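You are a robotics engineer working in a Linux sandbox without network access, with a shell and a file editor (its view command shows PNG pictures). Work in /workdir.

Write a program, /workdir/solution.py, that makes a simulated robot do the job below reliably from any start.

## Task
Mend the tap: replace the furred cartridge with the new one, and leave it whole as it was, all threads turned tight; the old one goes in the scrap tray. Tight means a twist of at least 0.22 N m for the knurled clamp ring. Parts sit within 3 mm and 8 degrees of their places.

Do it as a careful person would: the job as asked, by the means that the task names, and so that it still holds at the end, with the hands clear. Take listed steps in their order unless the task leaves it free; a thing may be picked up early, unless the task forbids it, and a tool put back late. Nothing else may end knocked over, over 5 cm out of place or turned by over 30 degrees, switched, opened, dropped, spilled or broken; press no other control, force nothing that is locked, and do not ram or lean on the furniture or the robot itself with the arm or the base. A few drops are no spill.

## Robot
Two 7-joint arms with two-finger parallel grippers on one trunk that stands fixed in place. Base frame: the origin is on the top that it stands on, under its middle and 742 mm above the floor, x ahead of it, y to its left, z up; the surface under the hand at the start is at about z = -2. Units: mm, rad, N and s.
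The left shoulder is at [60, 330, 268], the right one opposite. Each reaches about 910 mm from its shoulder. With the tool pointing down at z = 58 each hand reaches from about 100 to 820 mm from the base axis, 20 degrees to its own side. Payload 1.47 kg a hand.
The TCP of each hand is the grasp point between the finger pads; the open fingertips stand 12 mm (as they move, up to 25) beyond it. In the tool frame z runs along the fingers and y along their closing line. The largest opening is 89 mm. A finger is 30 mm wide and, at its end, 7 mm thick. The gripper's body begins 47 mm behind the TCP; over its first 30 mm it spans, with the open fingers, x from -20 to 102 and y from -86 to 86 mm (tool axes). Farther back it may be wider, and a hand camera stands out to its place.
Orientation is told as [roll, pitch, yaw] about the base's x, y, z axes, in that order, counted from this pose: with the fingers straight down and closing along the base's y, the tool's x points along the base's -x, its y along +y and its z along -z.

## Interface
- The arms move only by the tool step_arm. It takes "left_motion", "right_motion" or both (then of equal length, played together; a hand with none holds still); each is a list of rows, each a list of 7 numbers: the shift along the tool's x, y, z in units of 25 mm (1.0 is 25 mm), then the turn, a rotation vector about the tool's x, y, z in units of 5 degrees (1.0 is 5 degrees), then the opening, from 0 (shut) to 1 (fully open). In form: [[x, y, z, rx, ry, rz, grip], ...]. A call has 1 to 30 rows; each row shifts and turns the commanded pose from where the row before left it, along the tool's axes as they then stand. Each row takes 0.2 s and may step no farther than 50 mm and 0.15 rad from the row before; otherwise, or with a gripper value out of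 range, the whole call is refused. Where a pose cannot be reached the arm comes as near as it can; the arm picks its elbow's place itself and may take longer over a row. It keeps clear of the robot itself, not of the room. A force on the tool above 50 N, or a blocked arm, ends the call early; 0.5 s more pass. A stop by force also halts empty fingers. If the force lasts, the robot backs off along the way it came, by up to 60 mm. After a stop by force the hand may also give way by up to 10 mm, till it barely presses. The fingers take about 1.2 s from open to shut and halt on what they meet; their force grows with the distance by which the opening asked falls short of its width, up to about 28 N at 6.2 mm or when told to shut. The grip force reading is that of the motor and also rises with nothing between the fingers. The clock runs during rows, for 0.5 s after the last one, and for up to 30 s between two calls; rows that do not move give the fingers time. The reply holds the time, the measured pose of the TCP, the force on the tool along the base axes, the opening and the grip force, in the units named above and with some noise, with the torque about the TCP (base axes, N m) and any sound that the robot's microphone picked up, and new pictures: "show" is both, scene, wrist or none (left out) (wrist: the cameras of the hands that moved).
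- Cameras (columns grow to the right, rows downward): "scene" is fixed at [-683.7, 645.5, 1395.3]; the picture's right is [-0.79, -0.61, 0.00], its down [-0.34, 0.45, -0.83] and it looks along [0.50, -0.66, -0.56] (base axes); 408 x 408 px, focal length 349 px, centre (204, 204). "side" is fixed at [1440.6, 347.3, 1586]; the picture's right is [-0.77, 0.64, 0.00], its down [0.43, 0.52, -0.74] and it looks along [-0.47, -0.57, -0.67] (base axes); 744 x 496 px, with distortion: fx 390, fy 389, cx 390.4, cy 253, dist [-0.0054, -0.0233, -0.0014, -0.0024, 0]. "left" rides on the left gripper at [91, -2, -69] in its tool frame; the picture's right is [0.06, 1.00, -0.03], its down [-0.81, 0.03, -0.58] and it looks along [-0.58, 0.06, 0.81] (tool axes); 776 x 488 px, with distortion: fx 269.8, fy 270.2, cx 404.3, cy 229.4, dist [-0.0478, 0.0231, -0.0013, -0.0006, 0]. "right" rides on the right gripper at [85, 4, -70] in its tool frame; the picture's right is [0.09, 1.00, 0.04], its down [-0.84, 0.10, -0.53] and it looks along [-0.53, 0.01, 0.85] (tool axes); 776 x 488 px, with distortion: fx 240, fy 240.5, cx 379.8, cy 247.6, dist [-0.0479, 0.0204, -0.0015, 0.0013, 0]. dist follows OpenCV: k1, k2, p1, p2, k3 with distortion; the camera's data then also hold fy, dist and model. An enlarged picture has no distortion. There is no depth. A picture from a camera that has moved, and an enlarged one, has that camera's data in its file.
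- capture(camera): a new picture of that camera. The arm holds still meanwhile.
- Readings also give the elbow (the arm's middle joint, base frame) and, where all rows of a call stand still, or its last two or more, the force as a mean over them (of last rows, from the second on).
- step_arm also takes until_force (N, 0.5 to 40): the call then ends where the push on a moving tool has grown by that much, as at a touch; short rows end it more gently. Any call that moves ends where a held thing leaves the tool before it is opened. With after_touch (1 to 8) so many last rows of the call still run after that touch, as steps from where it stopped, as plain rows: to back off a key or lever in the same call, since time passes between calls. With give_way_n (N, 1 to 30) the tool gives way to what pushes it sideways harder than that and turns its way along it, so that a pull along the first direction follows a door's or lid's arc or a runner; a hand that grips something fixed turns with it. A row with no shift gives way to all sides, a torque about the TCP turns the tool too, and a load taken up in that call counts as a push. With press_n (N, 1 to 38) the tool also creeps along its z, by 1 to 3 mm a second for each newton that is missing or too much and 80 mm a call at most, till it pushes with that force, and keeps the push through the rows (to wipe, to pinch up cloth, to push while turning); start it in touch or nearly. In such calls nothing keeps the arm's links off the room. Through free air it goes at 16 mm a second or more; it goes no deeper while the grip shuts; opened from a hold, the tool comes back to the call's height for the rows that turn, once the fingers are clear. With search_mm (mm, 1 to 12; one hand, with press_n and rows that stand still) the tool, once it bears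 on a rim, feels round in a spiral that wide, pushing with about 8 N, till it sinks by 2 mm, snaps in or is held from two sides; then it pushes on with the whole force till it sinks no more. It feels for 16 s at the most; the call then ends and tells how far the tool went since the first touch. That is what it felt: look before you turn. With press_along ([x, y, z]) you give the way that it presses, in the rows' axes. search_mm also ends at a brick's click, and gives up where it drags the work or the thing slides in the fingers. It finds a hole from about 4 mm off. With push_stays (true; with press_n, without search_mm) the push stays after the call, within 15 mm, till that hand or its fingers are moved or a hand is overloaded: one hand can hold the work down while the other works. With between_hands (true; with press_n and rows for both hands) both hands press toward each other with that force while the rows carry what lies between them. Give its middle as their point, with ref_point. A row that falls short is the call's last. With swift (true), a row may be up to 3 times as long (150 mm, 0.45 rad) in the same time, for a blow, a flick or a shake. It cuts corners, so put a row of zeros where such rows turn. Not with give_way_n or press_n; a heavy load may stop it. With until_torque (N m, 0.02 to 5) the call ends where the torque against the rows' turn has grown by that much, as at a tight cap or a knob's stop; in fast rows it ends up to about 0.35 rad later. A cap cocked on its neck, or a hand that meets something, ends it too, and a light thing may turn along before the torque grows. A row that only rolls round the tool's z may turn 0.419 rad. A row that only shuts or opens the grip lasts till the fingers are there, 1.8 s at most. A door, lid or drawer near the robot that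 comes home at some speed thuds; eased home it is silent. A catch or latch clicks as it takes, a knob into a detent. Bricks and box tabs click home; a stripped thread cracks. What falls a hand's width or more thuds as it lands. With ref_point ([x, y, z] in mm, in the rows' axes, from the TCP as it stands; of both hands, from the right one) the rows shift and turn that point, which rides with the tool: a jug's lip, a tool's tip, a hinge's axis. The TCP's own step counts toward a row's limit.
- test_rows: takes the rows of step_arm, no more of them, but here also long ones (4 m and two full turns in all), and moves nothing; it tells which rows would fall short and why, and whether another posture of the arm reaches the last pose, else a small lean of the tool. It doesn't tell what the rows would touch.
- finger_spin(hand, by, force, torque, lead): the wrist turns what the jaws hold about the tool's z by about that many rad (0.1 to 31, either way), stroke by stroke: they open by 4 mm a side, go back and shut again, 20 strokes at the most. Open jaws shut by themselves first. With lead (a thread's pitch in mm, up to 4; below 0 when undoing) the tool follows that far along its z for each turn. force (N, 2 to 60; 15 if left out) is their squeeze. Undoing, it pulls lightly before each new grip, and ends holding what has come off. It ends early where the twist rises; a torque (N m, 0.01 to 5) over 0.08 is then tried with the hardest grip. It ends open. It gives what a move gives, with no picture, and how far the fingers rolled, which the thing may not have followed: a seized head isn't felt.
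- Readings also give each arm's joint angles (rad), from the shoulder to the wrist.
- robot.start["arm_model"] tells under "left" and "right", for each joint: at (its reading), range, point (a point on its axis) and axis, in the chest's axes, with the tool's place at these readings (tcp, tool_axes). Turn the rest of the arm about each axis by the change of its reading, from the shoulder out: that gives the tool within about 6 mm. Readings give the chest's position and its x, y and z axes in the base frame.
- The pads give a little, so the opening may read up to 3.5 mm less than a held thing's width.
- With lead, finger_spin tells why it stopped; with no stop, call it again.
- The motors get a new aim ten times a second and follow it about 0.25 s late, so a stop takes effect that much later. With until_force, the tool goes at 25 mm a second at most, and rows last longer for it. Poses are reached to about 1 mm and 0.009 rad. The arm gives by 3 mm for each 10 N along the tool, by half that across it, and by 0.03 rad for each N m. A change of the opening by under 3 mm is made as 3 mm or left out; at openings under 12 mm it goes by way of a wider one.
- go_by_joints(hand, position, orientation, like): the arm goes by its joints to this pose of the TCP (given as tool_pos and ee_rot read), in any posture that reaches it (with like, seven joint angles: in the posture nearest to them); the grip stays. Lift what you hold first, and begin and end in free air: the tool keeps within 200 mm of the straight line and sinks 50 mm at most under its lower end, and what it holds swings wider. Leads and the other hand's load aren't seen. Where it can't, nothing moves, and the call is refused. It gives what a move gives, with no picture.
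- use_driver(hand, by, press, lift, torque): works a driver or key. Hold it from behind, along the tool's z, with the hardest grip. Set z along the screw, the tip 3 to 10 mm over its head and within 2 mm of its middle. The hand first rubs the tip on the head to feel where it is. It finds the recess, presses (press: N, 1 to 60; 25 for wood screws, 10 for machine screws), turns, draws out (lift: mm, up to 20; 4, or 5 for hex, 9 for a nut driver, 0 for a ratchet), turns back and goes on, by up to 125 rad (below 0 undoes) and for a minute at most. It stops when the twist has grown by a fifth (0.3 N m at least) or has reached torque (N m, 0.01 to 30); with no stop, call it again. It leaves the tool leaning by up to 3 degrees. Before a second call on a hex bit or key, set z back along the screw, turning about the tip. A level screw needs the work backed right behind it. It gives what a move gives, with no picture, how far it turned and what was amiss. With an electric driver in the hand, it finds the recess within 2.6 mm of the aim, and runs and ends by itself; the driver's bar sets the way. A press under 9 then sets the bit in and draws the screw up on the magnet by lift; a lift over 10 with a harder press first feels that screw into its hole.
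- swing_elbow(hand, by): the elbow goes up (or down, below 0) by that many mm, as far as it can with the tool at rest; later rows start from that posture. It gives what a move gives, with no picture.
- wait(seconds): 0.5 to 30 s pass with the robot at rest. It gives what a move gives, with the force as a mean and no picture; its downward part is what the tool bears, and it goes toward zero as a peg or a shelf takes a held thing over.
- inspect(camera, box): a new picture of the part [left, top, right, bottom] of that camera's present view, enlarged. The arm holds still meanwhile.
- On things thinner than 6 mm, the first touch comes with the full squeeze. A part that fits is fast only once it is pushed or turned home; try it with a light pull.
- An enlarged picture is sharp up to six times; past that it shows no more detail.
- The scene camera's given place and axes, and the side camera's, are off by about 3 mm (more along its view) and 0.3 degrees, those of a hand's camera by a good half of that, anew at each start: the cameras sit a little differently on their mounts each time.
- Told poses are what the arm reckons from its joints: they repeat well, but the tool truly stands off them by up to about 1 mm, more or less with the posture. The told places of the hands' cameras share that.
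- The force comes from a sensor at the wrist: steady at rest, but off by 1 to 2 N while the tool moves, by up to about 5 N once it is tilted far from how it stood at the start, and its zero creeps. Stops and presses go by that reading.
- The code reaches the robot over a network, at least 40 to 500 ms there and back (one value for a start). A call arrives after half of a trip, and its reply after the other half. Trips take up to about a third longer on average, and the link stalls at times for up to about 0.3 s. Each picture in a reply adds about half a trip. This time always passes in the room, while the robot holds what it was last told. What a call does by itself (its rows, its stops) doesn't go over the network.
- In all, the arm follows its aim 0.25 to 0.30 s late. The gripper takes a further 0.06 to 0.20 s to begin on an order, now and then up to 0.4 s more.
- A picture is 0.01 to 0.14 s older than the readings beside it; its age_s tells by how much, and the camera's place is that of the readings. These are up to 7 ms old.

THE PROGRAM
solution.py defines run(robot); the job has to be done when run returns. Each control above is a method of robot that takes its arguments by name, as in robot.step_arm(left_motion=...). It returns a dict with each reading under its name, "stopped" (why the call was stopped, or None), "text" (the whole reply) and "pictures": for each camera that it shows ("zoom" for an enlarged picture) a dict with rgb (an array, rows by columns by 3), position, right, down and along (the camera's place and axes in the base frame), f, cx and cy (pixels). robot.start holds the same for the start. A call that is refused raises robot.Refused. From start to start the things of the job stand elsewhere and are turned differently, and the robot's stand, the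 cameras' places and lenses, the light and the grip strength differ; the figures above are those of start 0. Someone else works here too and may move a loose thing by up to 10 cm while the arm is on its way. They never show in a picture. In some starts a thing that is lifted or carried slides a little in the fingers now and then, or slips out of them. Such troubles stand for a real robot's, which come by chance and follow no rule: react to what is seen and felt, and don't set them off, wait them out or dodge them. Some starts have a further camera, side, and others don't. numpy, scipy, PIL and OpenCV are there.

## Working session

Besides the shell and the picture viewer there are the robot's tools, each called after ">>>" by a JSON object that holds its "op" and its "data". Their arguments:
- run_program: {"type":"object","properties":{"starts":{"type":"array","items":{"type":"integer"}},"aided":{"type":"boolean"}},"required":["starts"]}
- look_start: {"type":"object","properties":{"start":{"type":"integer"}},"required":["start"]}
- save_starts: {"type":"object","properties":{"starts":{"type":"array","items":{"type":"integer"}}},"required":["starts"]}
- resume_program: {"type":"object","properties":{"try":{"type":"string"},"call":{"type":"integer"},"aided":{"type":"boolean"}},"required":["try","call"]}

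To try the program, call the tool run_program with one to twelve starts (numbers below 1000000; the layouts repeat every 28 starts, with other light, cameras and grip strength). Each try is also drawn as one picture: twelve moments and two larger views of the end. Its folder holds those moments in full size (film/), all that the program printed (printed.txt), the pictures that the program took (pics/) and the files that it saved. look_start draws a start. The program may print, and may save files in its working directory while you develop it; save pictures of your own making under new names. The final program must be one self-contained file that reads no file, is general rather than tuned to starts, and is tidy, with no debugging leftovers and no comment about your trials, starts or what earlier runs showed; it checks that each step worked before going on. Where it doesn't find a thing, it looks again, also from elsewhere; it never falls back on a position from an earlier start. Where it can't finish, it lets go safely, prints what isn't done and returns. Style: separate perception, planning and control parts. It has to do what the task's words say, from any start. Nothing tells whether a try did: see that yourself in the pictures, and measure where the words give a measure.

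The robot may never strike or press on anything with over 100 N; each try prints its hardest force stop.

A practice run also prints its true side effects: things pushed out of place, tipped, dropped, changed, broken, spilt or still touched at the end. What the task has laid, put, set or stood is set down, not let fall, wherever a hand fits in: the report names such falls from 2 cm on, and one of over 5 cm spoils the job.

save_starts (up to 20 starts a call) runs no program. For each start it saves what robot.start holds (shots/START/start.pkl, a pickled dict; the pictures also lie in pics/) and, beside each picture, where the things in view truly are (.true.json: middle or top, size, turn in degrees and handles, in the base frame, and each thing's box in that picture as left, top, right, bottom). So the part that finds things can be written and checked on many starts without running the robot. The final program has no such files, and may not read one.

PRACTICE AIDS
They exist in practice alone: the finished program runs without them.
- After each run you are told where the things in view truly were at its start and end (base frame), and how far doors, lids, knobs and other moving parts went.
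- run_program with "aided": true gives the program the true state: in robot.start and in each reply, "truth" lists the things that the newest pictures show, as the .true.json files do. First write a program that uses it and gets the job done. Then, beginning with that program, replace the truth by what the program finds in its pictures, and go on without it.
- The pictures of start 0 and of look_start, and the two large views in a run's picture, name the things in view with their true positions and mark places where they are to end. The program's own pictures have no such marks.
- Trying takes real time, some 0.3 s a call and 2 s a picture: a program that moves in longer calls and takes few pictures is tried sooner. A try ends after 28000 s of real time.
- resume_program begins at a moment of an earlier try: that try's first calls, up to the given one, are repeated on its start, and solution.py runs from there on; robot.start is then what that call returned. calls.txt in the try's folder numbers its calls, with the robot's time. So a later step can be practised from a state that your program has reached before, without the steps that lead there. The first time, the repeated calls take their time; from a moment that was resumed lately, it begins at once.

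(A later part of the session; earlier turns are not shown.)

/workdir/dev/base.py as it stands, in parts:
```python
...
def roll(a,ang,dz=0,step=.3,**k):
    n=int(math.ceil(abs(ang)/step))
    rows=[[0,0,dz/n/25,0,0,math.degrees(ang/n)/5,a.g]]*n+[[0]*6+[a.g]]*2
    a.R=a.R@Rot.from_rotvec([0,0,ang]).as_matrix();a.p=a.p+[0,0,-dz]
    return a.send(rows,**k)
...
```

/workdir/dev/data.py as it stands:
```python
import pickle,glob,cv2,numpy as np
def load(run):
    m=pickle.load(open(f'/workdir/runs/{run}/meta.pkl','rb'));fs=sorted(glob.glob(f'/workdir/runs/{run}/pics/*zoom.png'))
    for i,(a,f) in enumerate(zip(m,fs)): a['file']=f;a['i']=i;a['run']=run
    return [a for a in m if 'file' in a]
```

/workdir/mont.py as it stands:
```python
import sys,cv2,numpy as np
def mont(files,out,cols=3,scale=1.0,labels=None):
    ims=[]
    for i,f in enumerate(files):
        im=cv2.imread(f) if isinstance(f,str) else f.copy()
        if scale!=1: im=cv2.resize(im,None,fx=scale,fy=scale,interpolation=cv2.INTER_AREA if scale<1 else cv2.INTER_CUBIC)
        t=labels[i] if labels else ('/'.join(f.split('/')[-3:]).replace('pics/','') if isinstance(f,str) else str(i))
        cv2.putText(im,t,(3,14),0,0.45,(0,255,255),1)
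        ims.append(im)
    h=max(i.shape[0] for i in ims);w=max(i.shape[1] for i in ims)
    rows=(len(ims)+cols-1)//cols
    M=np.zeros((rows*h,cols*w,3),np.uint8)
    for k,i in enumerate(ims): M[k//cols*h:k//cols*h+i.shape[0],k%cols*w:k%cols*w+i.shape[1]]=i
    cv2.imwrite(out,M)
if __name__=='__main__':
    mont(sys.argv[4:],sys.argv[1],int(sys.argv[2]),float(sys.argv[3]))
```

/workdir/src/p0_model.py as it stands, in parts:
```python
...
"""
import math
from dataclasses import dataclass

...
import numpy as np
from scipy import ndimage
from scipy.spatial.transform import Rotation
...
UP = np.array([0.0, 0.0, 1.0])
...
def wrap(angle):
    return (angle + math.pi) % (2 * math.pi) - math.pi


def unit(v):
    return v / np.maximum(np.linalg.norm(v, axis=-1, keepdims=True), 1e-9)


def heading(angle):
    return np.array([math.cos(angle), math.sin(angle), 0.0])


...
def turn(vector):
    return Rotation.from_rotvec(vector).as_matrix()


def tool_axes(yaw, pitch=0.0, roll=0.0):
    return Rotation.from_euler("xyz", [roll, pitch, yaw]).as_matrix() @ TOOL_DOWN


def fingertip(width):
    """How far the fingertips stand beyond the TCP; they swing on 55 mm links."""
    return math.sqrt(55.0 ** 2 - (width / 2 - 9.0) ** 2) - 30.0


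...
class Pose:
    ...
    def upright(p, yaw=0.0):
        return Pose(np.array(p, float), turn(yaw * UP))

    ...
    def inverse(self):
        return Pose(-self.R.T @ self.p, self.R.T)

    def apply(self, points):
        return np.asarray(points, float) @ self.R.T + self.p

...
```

View /workdir/v/a.png

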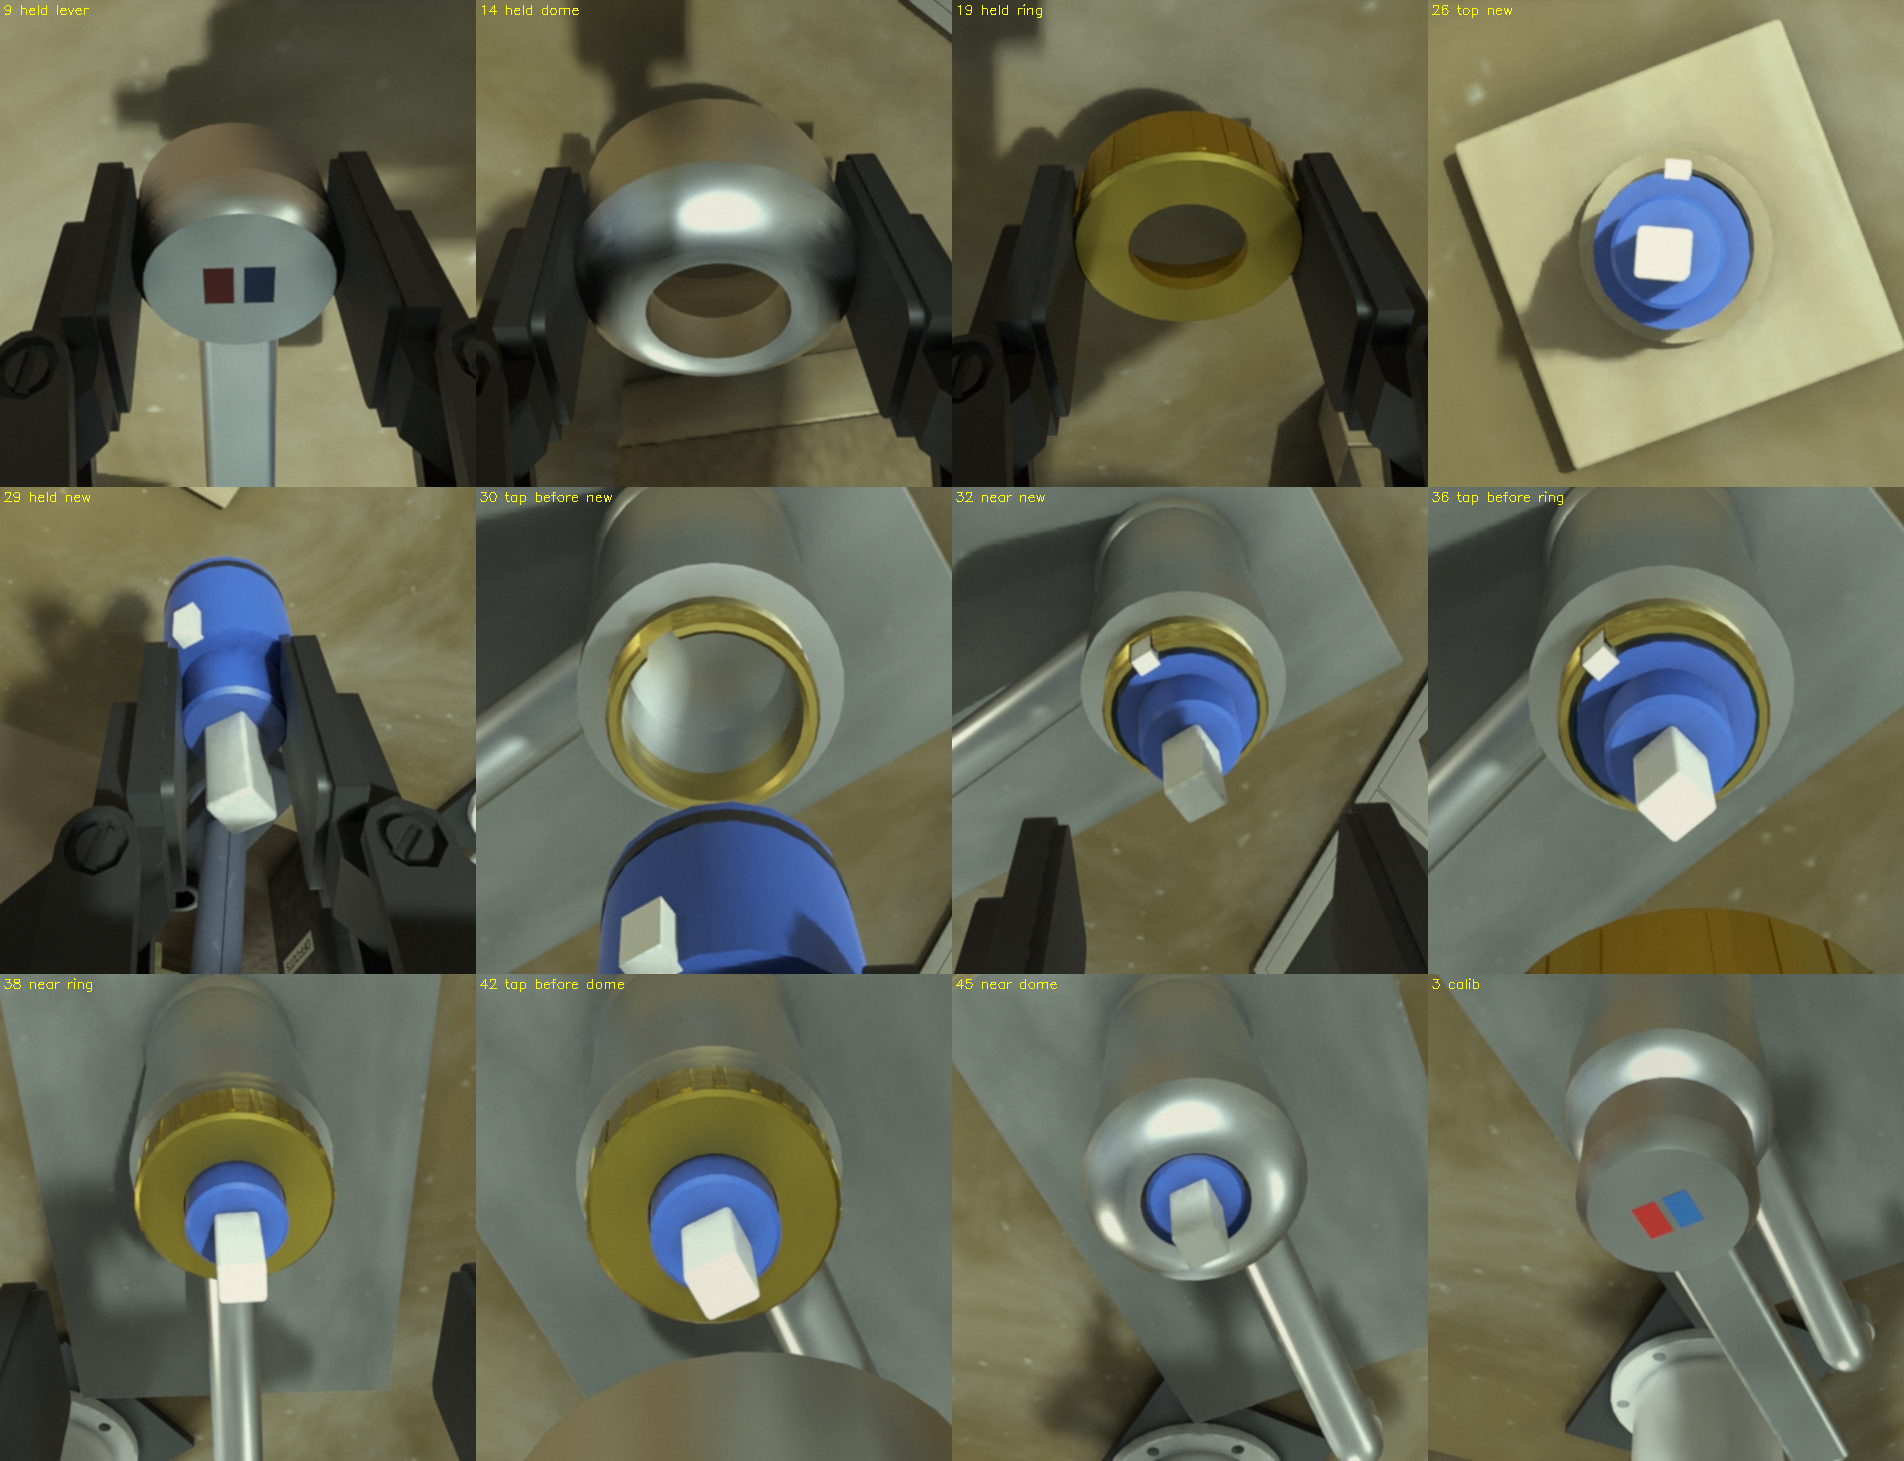

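```bash
cd /workdir && cat > dev/lay.py <<'E'
import json,glob,math,numpy as np
def layout(n):
    T={}
    for f in glob.glob(f'/workdir/shots/{n}/pics/*.true.json'):
        d=json.load(open(f)); d=d if isinstance(d,list) else d.get('things',d)
        for t in d: T[t['name']+(' top' if 'top' in t else '')]=t
    return T
if __name__=='__main__':
  for n in range(28):
    T=layout(n);t=T['mixer tap'];s=t['size'][0]/250;y=math.radians(t['yaw']);A=np.array(t['centre'][:2])-67.1*s*np.array([math.cos(y),math.sin(y)])
    C=np.array(T['new cartridge']['centre'][:2]) if 'new cartridge' in T else np.array([np.nan]*2);Y=np.array(T['scrap tray top']['top'][:2]) if 'scrap tray top' in T else np.array([np.nan]*2)
    f=lambda p:'(%4.0f,%4.0f) L%3.0f R%3.0f P%3.0f'%(*p,np.hypot(*(p-[60,330])),np.hypot(*(p-[60,-330])),np.hypot(*p))
    print('%2d'%n,'tap',f(A),'%4d'%t['yaw'],'| cart',f(C),'| tray',f(Y),'| leaf',T.get('tap leaflet',{}).get('centre',[0,0])[:2])
E
python3 dev/lay.py; python3 - <<'E'
import pickle
s=pickle.load(open('/workdir/shots/0/start.pkl','rb'))
print(s['arm_model'])
E
```

```text
 0 tap ( 268,-164) L536 R267 P314  -98 | cart ( 193,  71) L291 R422 P206 | tray ( 194, 239) L162 R585 P308 | leaf [626.0, -249.0]
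 1 tap ( 314,-184) L573 R293 P364  -84 | cart ( 197,  98) L269 R449 P220 | tray ( 211, 266) L164 R615 P340 | leaf [0, 0]
 2 tap ( 249, -32) L408 R353 P251  -59 | cart ( 222, 300) L165 R650 P373 | tray ( 189, 507) L219 R847 P541 | leaf [638.0, -15.0]
 3 tap ( 195, -39) L393 R320 P199  -96 | cart ( 254, 242) L213 R604 P351 | tray ( 253, 400) L205 R755 P473 | leaf [649.0, -122.0]
 4 tap ( 346,-161) L568 R333 P382 -126 | cart ( 235, 149) L252 R510 P278 | tray ( 208, 328) L148 R674 P388 | leaf [591.0, -193.0]
 5 tap ( 259, 299) L202 R660 P396   83 | cart ( 250,  32) L353 R409 P252 | tray ( 198,-159) L508 R220 P254 | leaf [0, 0]
 6 tap ( 188, 148) L222 R495 P240   22 | cart ( 167, -15) L361 R333 P168 | tray ( 182,-157) L502 R212 P240 | leaf [0, 0]
 7 tap ( 198,-175) L523 R207 P264   -4 | cart ( 216, 200) L203 R552 P294 | tray ( 251, 352) L192 R708 P432 | leaf [0, 0]
 8 tap ( 384,-132) L564 R379 P406 -154 | cart ( 256, 167) L255 R534 P306 | tray ( 228, 362) L171 R712 P428 | leaf [0, 0]
 9 tap ( 389,-126) L562 R387 P409  -87 | cart ( 224,  92) L289 R453 P242 | tray ( 231, 290) L176 R643 P371 | leaf [0, 0]
10 tap (  95,-154) L485 R180 P181   -2 | cart ( 230, 128) L264 R489 P263 | tray ( 267, 274) L214 R638 P383 | leaf [0, 0]
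11 tap ( 351,-263) L660 R298 P438 -120 | cart ( 219,  10) L357 R375 P219 | tray ( 215, 204) L200 R556 P296 | leaf [0, 0]
12 tap ( 351,-143) L555 R346 P379  -59 | cart ( 127,  13) L324 R349 P128 | tray (  35, 149) L183 R480 P153 | leaf [614.0, 26.0]
13 tap ( 349,-157) L567 R337 P383 -130 | cart ( 218,  42) L328 R404 P222 | tray ( 215, 221) L189 R572 P308 | leaf [603.0, -254.0]
14 tap ( 245, 402) L199 R755 P471   62 | cart ( 219,  10) L357 R375 P219 | tray ( 197,-183) L531 R201 P269 | leaf [0, 0]
15 tap ( 260,-103) L477 R302 P279  -82 | cart ( 192, 167) L210 R514 P254 | tray ( 199, 339) L139 R683 P393 | leaf [590.0, -108.0]
16 tap ( 291,-107) L494 R321 P310  -85 | cart ( 244, 312) L185 R668 P396 | tray ( 240, 465) L225 R815 P523 | leaf [661.0, -43.0]
17 tap ( 302,-165) L551 R292 P344  -73 | cart ( 204,  10) L351 R369 P204 | tray ( 228, 214) L204 R569 P313 | leaf [0, 0]
18 tap ( 262, 104) L303 R479 P282   92 | cart ( 129, -27) L364 R311 P132 | tray ( 125,-170) L504 R173 P211 | leaf [0, 0]
19 tap ( 251,-340) L696 R191 P422  -24 | cart ( 227,  50) L326 R415 P232 | tray ( 198, 224) L174 R571 P299 | leaf [647.0, -253.0]
20 tap ( 257,-148) L517 R269 P297  -80 | cart ( 162,  36) L311 R380 P166 | tray ( 182, 183) L191 R527 P258 | leaf [0, 0]
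21 tap ( 234,-157) L517 R245 P281  -83 | cart ( 166,  22) L326 R368 P167 | tray ( 164, 163) L197 R504 P231 | leaf [0, 0]
22 tap ( 166, -45) L390 R304 P172  -62 | cart ( 152, 235) L132 R572 P280 | tray ( 216, 461) L204 R806 P509 | leaf [597.0, -68.0]
23 tap ( 326,-122) L525 R338 P349  -97 | cart ( 222,  67) L309 R429 P232 | tray ( 249, 228) L215 R589 P338 | leaf [649.0, -215.0]
24 tap ( 191, -76) L426 R286 P205  -95 | cart ( 288, 192) L267 R570 P346 | tray ( 333, 360) L275 R742 P490 | leaf [0, 0]
25 tap ( 279,-149) L527 R284 P317  -73 | cart ( 235,  96) L292 R461 P254 | tray ( 261, 274) L209 R637 P378 | leaf [638.0, -264.0]
26 tap ( 168, -41) L387 R308 P173  -35 | cart ( 188, 267) L143 R611 P327 | tray ( 199, 447) L182 R789 P489 | leaf [640.0, 28.0]
27 tap ( 254, 114) L291 R485 P279   85 | cart ( 195,-197) L544 R190 P277 | tray ( 233,-338) L690 R173 P411 | leaf [0, 0]
{'left': {'at': [0.65607, -0.02182, 0.10926, 1.54182, 0.00157, 1.61932, -2.37609], 'range': [[-3.05433, 3.05433], [-2.02458, 2.05949], [-3.05433, 3.05433], [-0.05236, 3.15905], [-3.05433, 3.05433], [-1.65806, 3.10669], [-3.05433, 3.05433]], 'point': [[60.0, 330.0, 0.0], [60.0, 330.0, 0.0], [55.0, 333.9, 293.0], [92.8, 297.5, 294.1], [336.5, 63.1, 388.8], [336.5, 63.1, 388.8], [391.5, 10.4, 292.0]], 'axis': [[0.0, 0.0, -1.0], [0.61, 0.7924, 0.0], [0.0172, -0.0133, -0.9998], [0.6928, 0.7211, 0.0024], [-0.7201, 0.692, -0.0506], [0.6928, 0.7211, 0.0007], [-0.0021, 0.001, 1.0]], 'slides': [False, False, False, False, False, False, False], 'tcp': [391.8, 10.2, 142.2], 'tool_axes': [[-1.0, 0.0, -0.0021], [0.0, 1.0, -0.001], [0.0021, -0.001, -1.0]]}, 'right': {'at': [1.11649, -0.99065, -0.58957, 2.23367, -0.49637, 1.78285, -2.48901], 'range': [[-3.05433, 3.05433], [-2.02458, 2.05949], [-3.05433, 3.05433], [-0.05236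, 3.15905], [-3.05433, 3.05433], [-1.65806, 3.10669], [-3.05433, 3.05433]], 'point': [[60.0, -330.0, 0.0], [60.0, -330.0, 0.0], [-47.6, -550.2, 160.7], [-10.8, -541.5, 197.2], [266.4, -376.5, 335.9], [266.4, -376.5, 335.9], [326.8, -330.5, 238.9]], 'axis': [[0.0, 0.0, 1.0], [-0.8985, 0.4389, 0.0], [-0.3671, -0.7515, 0.5482], [-0.613, 0.6387, 0.465], [0.7773, 0.5928, 0.2106], [-0.6063, 0.7953, -0.0006], [0.0005, -0.0004, -1.0]], 'slides': [False, False, False, False, False, False, False], 'tcp': [326.9, -330.5, 89.1], 'tool_axes': [[-1.0, 0.0012, -0.0005], [0.0012, 1.0, -0.0004], [0.0005, -0.0004, -1.0]]}}
```

```bash
cd /workdir && cat > src/p0b_shapes.py <<'E'


@dataclass
class Solid:
    """Points along a solid's edges, and a test for points inside it.

    A row of edges holds the point, the edge's direction, the normals of the two faces that meet
    there, and 1 if they meet at a crease.
    """
    edges: np.ndarray
    contains: object

    def lifted(self, height):
        return Solid(self.edges + height * np.eye(13)[2], lambda points: self.contains(points - height * UP))


def lathe(*profile):
    """A solid of revolution about z, from its (radius, height) corners in anticlockwise order."""
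    corners = np.array(profile, float)
    sides = np.roll(corners, -1, 0) - corners
    normals = unit(sides[:, ::-1] * (1, -1))
    step = 2 * math.pi / 48
    angles = np.arange(48) * step

    def around(r, z, offset=0.0):
        return np.c_[r * np.cos(angles + offset), r * np.sin(angles + offset), np.full(48, z)]

    rows = []
    for corner, side, normal, before in zip(corners, sides, normals, np.roll(normals, 1, 0)):
        if corner[0] > 0:
            rows.append(np.c_[around(*corner), around(1, 0, math.pi / 2), around(*normal), around(*before),
                              np.full(48, normal @ before < 0.8)])
        count = min(8, int(abs(side[1]) / 2.5))
        for t in (np.arange(count) + 0.5) / max(count, 1):
            if corner[0] + side[0] > 0:
                rows.append(np.c_[around(*(corner + t * side)), around(*unit(side)), around(*normal, step / 2),
                                  around(*normal, -step / 2), np.zeros(48)])
    low = corners[:, 1].min() - 1
    section = np.zeros((int(4 * (corners[:, 1].max() - low)) + 5, int(4 * corners[:, 0].max()) + 5), np.uint8)
    cv2.fillPoly(section, [np.rint(4 * (corners - (0, low))).astype(np.int32)], 1)
    section = cv2.erode(section, np.ones((5, 5), np.uint8)) > 0

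    def contains(points):
        r = np.minimum(4 * np.hypot(points[..., 0], points[..., 1]) + 0.5, section.shape[1] - 1)
        z = np.clip(4 * (points[..., 2] - low) + 0.5, 0, section.shape[0] - 1)
        return section[z.astype(int), r.astype(int)]

    return Solid(np.concatenate(rows), contains)


def block(x, y, z, slope=0.0):
    """A box between the given limits, rising along x by its slope."""
    low, high = np.array([x, y, z], float).T
    rows = []
    for a, b, c in ((0, 1, 2), (1, 2, 0), (2, 0, 1)):
        count = min(20, round((high[a] - low[a]) / 1.7))
        for side_b, side_c, i in itertools.product((-1, 1), (-1, 1), range(count)):
            axes = np.eye(3)[[a, b, c]] * [[1], [side_b], [side_c]]
            where = ((2 * i + 1) / count - 1) * 0.9 * axes[0] + axes[1] + axes[2]
            point = (high + low + where * (high - low)) / 2
            rows.append([*(point + slope * point[0] * UP), *(axes[0] + slope * axes[0, 0] * UP), *axes[1:].flat, 1])

    def contains(points):
        level = points - slope * points[..., :1] * UP
        return np.all((level > low + 0.3) & (level < high - 0.3), axis=-1)

    return Solid(np.array(rows), contains)


class Shape:
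    """Solids that form one thing, at a given scale."""

    RAY_STEPS = np.geomspace(1.0, 160.0, 32)[:, None, None]

    def __init__(self, solids, scale=1.0):
        self.solids, self.scale = solids, scale
        self.edges = np.concatenate([solid.edges for solid in solids])
        self.points = self.edges[:, :3] * scale

    def hides(self, pose, points, eye):
        """Which points the thing, in that pose, hides from the eye."""
        back = pose.inverse()
        points, eye = back.apply(points), back.apply(eye)
        rays = (points + self.RAY_STEPS * unit(eye - points)) / self.scale
        return np.any([solid.contains(rays).any(axis=0) for solid in self.solids], axis=0)

    def contour(self, pose, eye, every=1):
        """Points and directions, in the thing's axes, of the creases and outlines that the eye sees."""
        sight = pose.inverse().apply(eye) - self.points
        a, b = (np.einsum("ij,ij->i", sight, self.edges[:, i:i + 3]) > 0 for i in (6, 9))
        shown = np.flatnonzero((a != b) | (a & (self.edges[:, 12] > 0)))[::every]
        shown = shown[~self.hides(pose, pose.apply(self.points[shown]), eye)]
        return self.points[shown], self.edges[shown, 3:6]
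E
sed -i 's/^import math$/import itertools\nimport math/; s/^from dataclasses import dataclass$/from dataclasses import dataclass\nfrom functools import cached_property/; s/^from scipy import ndimage$/from scipy import ndimage, optimize/' src/p0_model.py
cat > src/p1_vision.py <<'E'


# ======================================================================================
# Perception
# ======================================================================================

def sample(image, pixels):
    """An image's values at a table of pixel places; zero beyond its border."""
    pixels = pixels.astype(np.float32)
    return cv2.remap(image, pixels[..., 0], pixels[..., 1], cv2.INTER_LINEAR)


def gradients(lab):
    smooth = cv2.GaussianBlur(lab, (0, 0), 0.8)
    return [cv2.Sobel(smooth, -1, dx, 1 - dx, scale=1 / 8) for dx in (1, 0)]


def edge_strength(gx, gy, nx, ny):
    """How much the colour changes along a normal, and not across it."""
    along, across = (np.sqrt(np.einsum("...c,...c", g, g)) for g in (gx * nx + gy * ny, gy * nx - gx * ny))
    return along, np.maximum(along - 1.5 * across, 0)


class View:
    """An undistorted picture with its camera's pose and the things that stand in its way."""

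    def __init__(self, picture, camera, tool, cover):
        self.rgb, self.f = np.ascontiguousarray(picture["rgb"]), picture["f"]
        self.centre = np.array([picture["cx"], picture["cy"]]) - 0.5
        self.camera, self.tool, self.cover = camera, tool, cover

    @cached_property
    def lab(self):
        return cv2.cvtColor(self.rgb.astype(np.float32) / 255, cv2.COLOR_RGB2Lab)

    @cached_property
    def gradients(self):
        return gradients(self.lab)

    def project(self, points):
        local = (points - self.camera.p) @ self.camera.R
        return self.centre + self.f * local[..., :2] / np.maximum(local[..., 2:], 1.0)

    def ray(self, pixel):
        return unit(self.camera.R @ (*(pixel - self.centre), self.f))

    def at_level(self, pixel, z):
        ray = self.ray(pixel)
        return self.camera.p + ray * (z - self.camera.p[2]) / min(ray[2], -1e-3)

    def pixels_per_mm(self, point):
        return self.f / max((point - self.camera.p) @ self.camera.R[:, 2], 50.0)

    def shows(self, points):
        pixels = self.project(points)
        shown = np.all((pixels > 3) & (pixels < np.array(self.rgb.shape[1::-1]) - 4), axis=-1)
        for shape, pose in self.cover:
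            shown[shown] = ~shape.hides(pose, points[shown], self.camera.p)
        return shown

    def contour(self, shape, pose, every=1):
        """The visible contour of a thing: points in the room, their pixels and normals."""
        points, tangents = shape.contour(pose, self.camera.p, every)
        shown = self.shows(pose.apply(points))
        points, ahead = pose.apply(points[shown]), pose.apply((points + tangents)[shown])
        pixels = self.project(points)
        return points, pixels, unit(self.project(ahead) - pixels)[:, ::-1] * (1, -1)

    def edges_near(self, pixels, normals, spread):
        """For each contour pixel, how far off along its normal an edge lies, and how surely."""
        reach = math.ceil(2.5 * spread) + 1
        steps = np.arange(-reach, reach + 1)
        places = pixels[:, None] + steps[:, None] * normals[:, None]
        change, clean = edge_strength(*(sample(g, places) for g in self.gradients), *normals.T[..., None, None])
        left, middle, right = change[:, :-2], change[:, 1:-1], change[:, 2:]
        peak = (middle > left) & (middle >= right)
        offset = steps[1:-1] + peak * (right - left) / np.maximum(4 * middle - 2 * left - 2 * right, 1e-6)
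        strength = clean[:, 1:-1] ** 2
        weight = peak * strength / (strength + 1.0) * np.exp(-0.5 * (offset / spread) ** 2)
        return (weight ** 2 * offset).sum(axis=1) / ((weight ** 2).sum(axis=1) + 1e-9), weight.max(axis=1)


@dataclass
class Sighting:
    pose: Pose
    score: float


def fit(shape, guess, views, doubt, spread=2.0):
    """Moves a thing's contour onto the edges in the views.

    doubt tells how far the guess may be off along and about the base axes. The score is the
    share of the contour that lies on edges.
    """
    pose, change, score = guess, np.zeros(6), 0.0
    prior = np.diag(1 / np.maximum(doubt, 1e-4) ** 2)
    for mm in (*np.geomspace(spread, 0.35, 9), 0.35, 0.35):
        matrix, pull, support = prior.copy(), -prior @ change, []
        for view in views:
            points, pixels, normals = view.contour(shape, pose)
            if len(points) < 15:
                continue
            tolerance = max(1.0, mm * view.pixels_per_mm(points.mean(axis=0)))
            offset, weight = view.edges_near(pixels, normals, tolerance)
            moves = [*np.eye(3), *(np.cross(axis, points - pose.p) for axis in np.eye(3))]
            slopes = np.array([((view.project(points + 1e-3 * m) - pixels) * normals).sum(axis=1) for m in moves]) * 1e3
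            matrix += slopes * weight @ slopes.T / tolerance ** 2
            pull += slopes * weight @ offset / tolerance ** 2
            support.extend(weight)
        change += np.linalg.solve(matrix, pull)
        pose = Pose(guess.p + change[:3], turn(change[3:]) @ guess.R)
        score = sum(support) / (len(support) + 10)
    return Sighting(pose, score)
E
cat > dev/vis.py <<'E'
import sys,pickle,glob,cv2,numpy as np,math,json
sys.path[:0]=['/workdir','/workdir/dev']
from data import load
from mont import mont
for f in sorted(glob.glob('/workdir/src/p[012]*.py')): exec(compile(open(f).read(),f,'exec'))
def ortho(R):
    u,_,v=np.linalg.svd(R);return u@v
def mkview(a,corr=None,cover=True):
    c=a['cam'];pic=dict(c,rgb=cv2.imread(a['file'])[:,:,::-1])
    cam=Pose(np.array(c['position']),ortho(np.c_[c['right'],c['down'],c['along']]))
    r=a['rot'];tool=Pose(np.array(a['pos']),tool_axes(r[2],r[1],r[0]))
    return View(pic,cam@corr if corr else cam,tool,[(fingers(a['width']),tool)] if cover else [])
def draw(view,items,k=1,box=None):
    im=cv2.resize(view.rgb[:,:,::-1].copy(),None,fx=k,fy=k,interpolation=cv2.INTER_CUBIC)
    for (shape,pose),col in zip(items,[(0,255,0),(255,0,255),(0,0,255),(255,255,0)]*9):
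        for p in view.contour(shape,pose)[1]:
            q=np.rint((p+.5)*k-.5).astype(int);im[q[1]:q[1]+2,q[0]:q[0]+2]=col
    return im
N=dict(lever='tap lever',dome='tap dome',ring='knurled clamp ring',old='furred cartridge',new='new cartridge',tap='mixer tap')
def truepose(a,n,s):
    t=a['truth'].get(N[n])
    if t is None: return None
    y=math.radians(t['yaw']);c=np.array(t['centre'],float);c[2]=t['foot_top_z'][0]
    if n=='lever': c-=39.3*s*heading(y)
    if n=='tap': c-=67.1*s*heading(y)
    if n in('old','new'): c+=1.35*s*heading(y+math.pi/2)
    return Pose.upright(c,y)
def runscale(m):
    t=[a['truth']['mixer tap'] for a in m if 'mixer tap' in a['truth']][0]
    return t['size'][0]/250,t['foot_top_z'][0]
E
cat > dev/shapes0.py <<'E'
D=dict(lr=21.05,lz1=17.,lrt=18.,lz2=24.,mx=4.6,my0=1.,my1=6.6,hw=7.7,hz0=8.5,hz1=15.5,hs=.18,hx=99.5,
 dr=26.85,dz1=19.5,dr2=25.8,dz2=23.3,dr3=23.3,dz3=26.5,dr4=19.8,dz4=28.4,dr5=16.,dz=29.,dh=12.8,dh2=23.,
 rr=23.1,rz1=14.,rrt=22.2,rz=15.,rh=12.2,rz2=11.,
 cr=16.5,cz=34.5,cn=11.4,cz2=49.,cs=5.4,cz3=67.3,lw=2.7,ly0=-19.4,ly1=-15.,lz0=26.5,lzt=34.,sr=16.7,sz0=3.,sz1=6.5,
 tr=26.85,tz=152.,nr=20.,nz=165.3,ni=17.2,px0=-57.9,px1=192.1,py=81.75,pz=45.)
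def build(D):
    globals().update(D)
    return dict(
    lever=[lathe((0,0),(lr,0),(lr,lz1),(lrt,lz2),(0,lz2)),block((-mx,mx),(my0,my1),(lz2,lz2+.1)),block((-mx,mx),(-my1,-my0),(lz2,lz2+.1)),block((15,hx),(-hw,hw),(hz0,hz1),hs)],
    dome=[lathe((dr,0),(dr,dz1),(dr2,dz2),(dr3,dz3),(dr4,dz4),(dr5,dz),(dh,dz),(dh,dh2),(24,19),(24,0))],
    ring=[lathe((rr,0),(rr,rz1),(rrt,rz),(rh,rz),(rh,rz2),(20,rz2),(20,0))],
    new=[lathe((0,0),(cr,0),(cr,cz),(cn,cz),(cn,cz2),(0,cz2)),lathe((16,sz0),(sr,sz0),(sr,sz1),(16,sz1)),block((-cs,cs),(-cs,cs),(cz2,cz3)),block((-lw,lw),(ly0,ly1),(lz0,lzt))],
    tap=[lathe((0,pz),(tr,pz),(tr,tz),(nr,tz),(nr,nz),(ni,nz),(ni,131),(0,131)),block((px0,px1),(-py,py),(pz-.5,pz))])
SEAT=dict(lever=183.9,dome=152,ring=155,new=131.3)
def fingers(w):
    t=fingertip(w)
    return Shape([block((-16,16),sorted((s*(w/2-.5),s*(w/2+a))),(-60,t-b)) for s in(1,-1) for a,b in((9,-1),(16,18),(42,45))])
E
cat > dev/t1.py <<'E'
exec(open('/workdir/dev/vis.py').read());exec(open('/workdir/dev/shapes0.py').read())
import time
def marks(v,P):
    lab=v.lab;c=v.project(P);k=v.pixels_per_mm(P);yy,xx=np.mgrid[:488,:776];m=np.hypot(xx-c[0],yy-c[1])<12*k
    a=lab[...,1];b=lab[...,2];a=a-np.median(a[m]);b=b-np.median(b[m]);out=[]
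    for sc in(a+.5*b,-b):
        t=np.percentile(sc[m],96)/2;L,n=ndimage.label((sc>t)&m);i=np.argmax(np.bincount(L.flat)[1:])+1;out.append(ndimage.center_of_mass(L==i)[::-1])
    return np.array(out)
C={}
for run in sorted(x.split('/')[-1] for x in glob.glob('/workdir/runs/01[68]_*')):
    m=load(run);s,z0=runscale(m);cal=[a for a in m if a['tag']=='calib'];P=truepose(cal[0],'lever',s);top=P.apply([0,0,24*s])
    vs=[mkview(a) for a in cal]
    for v in vs: v.rgb=cv2.copyMakeBorder(v.rgb,0,max(0,488-v.rgb.shape[0]),0,max(0,776-v.rgb.shape[1]),0)[:488,:776]
    px=[marks(v,top) for v in vs];told=[v.camera for v in vs]
    def res(x):
        r=[]
        for v,t,p in zip(vs,told,px):
            v.camera=t@Pose(x[:3],turn(x[3:6]/1000));r+=list((v.project(x[6:].reshape(2,3))-p).flat)
        return np.r_[np.array(r)/.5,x[:3]/2,x[3:6]/3,(x[[8,11]]-top[2])/.7]
    o=optimize.least_squares(res,np.r_[np.zeros(6),top,top],loss='soft_l1');x=o.x
    print(run,x[:6].round(2),(x[6:].reshape(2,3).mean(0)-top).round(2),'sep',(np.linalg.norm(x[6:9]-x[9:])/s).round(2),'rms px',(o.fun[:-8].std()*.5).round(2))
    C[run]=Pose(x[:3],turn(x[3:6]/1000))
pickle.dump({k:(v.p,v.R) for k,v in C.items()},open('/workdir/dev/corr.pkl','wb'))
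E
python3 dev/t1.py
```

```text
016_start1 [ 0.14  0.72 -0.07 -0.23  0.08 -0.28] [-0.51 -0.34  0.53] sep 7.71 rms px 0.67
016_start3 [ 1.8   0.66 -0.09 -0.25  0.57  0.02] [ 0.1  -0.03 -0.27] sep 7.62 rms px 0.31
016_start4 [ 0.02  0.35 -0.25 -0.21 -0.07 -0.17] [-0.1  -0.27 -0.61] sep 7.69 rms px 0.47
016_start5 [ 1.1  -2.91  0.24  0.9   0.71 -0.37] [0.56 0.14 0.03] sep 7.75 rms px 0.21
018_start12 [ 0.21  0.14  1.9  -3.41 -2.2   3.65] [-0.32  0.04  0.01] sep 7.69 rms px 0.81
018_start14 [-1.58  0.22  1.14  1.45  2.75 -5.77] [-0.31 -0.2   0.04] sep 7.7 rms px 0.16
018_start18 [ 1.17 -1.89  1.95 -6.16  7.41 -3.93] [-0.71 -0.    0.14] sep 7.67 rms px 0.55
018_start2 [ 0.17  2.51  4.39 -0.77 -8.37  1.13] [-0.76 -0.4  -0.02] sep 7.65 rms px 0.9
018_start3 [ 0.51  1.03 -1.4   1.82  8.92 -1.96] [ 0.1   0.08 -0.09] sep 7.67 rms px 0.28
018_start31 [ 0.44 -0.01 -2.29 -7.97 -4.18  0.45] [-0.86  0.38 -0.11] sep 7.64 rms px 0.48
018_start6 [-0.34 -0.98  3.05 -0.68 -5.11  4.15] [-0.67  0.4   0.12] sep 7.67 rms px 0.3
018_start8 [ 0.27 -1.02 -0.   -0.35  5.55 -2.2 ] [-0.04  0.26  0.05] sep 7.72 rms px 0.68
```

```bash
cd /workdir && cat > dev/t2.py <<'E'
exec(open('/workdir/dev/vis.py').read());exec(open('/workdir/dev/shapes0.py').read())
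import time
C={k:Pose(*v) for k,v in pickle.load(open('/workdir/dev/corr.pkl','rb')).items()}
S=build(D);run='016_start4';m=load(run);s,z0=runscale(m);ims=[];lab=[]
for i,n in((9,'lever'),(14,'dome'),(19,'ring'),(26,'new'),(29,'new'),(30,'tap'),(32,'new'),(20,'ring'),(15,'dome'),(46,'lever'),(11,'tap'),(3,'lever')):
    a=m[i];v=mkview(a,C[run]);sh=Shape(S[n],s);g=truepose(a,n,s);t=time.time()
    r=fit(sh,g,[v],np.array([2,2,.5,0,0,.03]));print(i,n,(r.pose.p-g.p).round(2),round(math.degrees(wrap(r.pose.yaw-g.yaw)),1),round(r.score,2),round(time.time()-t,2))
    ims.append(draw(v,[(sh,r.pose)])[:,150:626]);lab.append(f'{i} {n}')
mont(ims,'v/a.png',4,1,lab)
E
python3 dev/t2.py
```

```text
9 lever [ 0.87 -0.66  0.51] -0.5 0.75 0.13
14 dome [ 0.47 -0.07 -0.23] -0.2 0.54 0.03
19 ring [1.17 0.46 0.69] -0.1 0.6 0.03
26 new [ 1.09 -0.33  0.44] 0.4 0.6 0.05
29 new [-0.45 -0.69 -0.13] -0.0 0.46 0.06
30 tap [ 0.49 -0.74 -2.15] 1.0 0.51 0.04
32 new [-0.29  0.19  1.02] 0.3 0.36 0.05
20 ring [ 0.37 -0.13  0.91] -0.0 0.62 0.04
15 dome [ 0.62 -0.45  0.56] -0.1 0.54 0.03
46 lever [ 0.52 -1.11  0.48] 0.8 0.73 0.04
11 tap [ 0.69 -0.25 -0.02] 1.5 0.19 0.05
3 lever [ 0.17  0.11 -0.17] -1.0 0.62 0.04
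```

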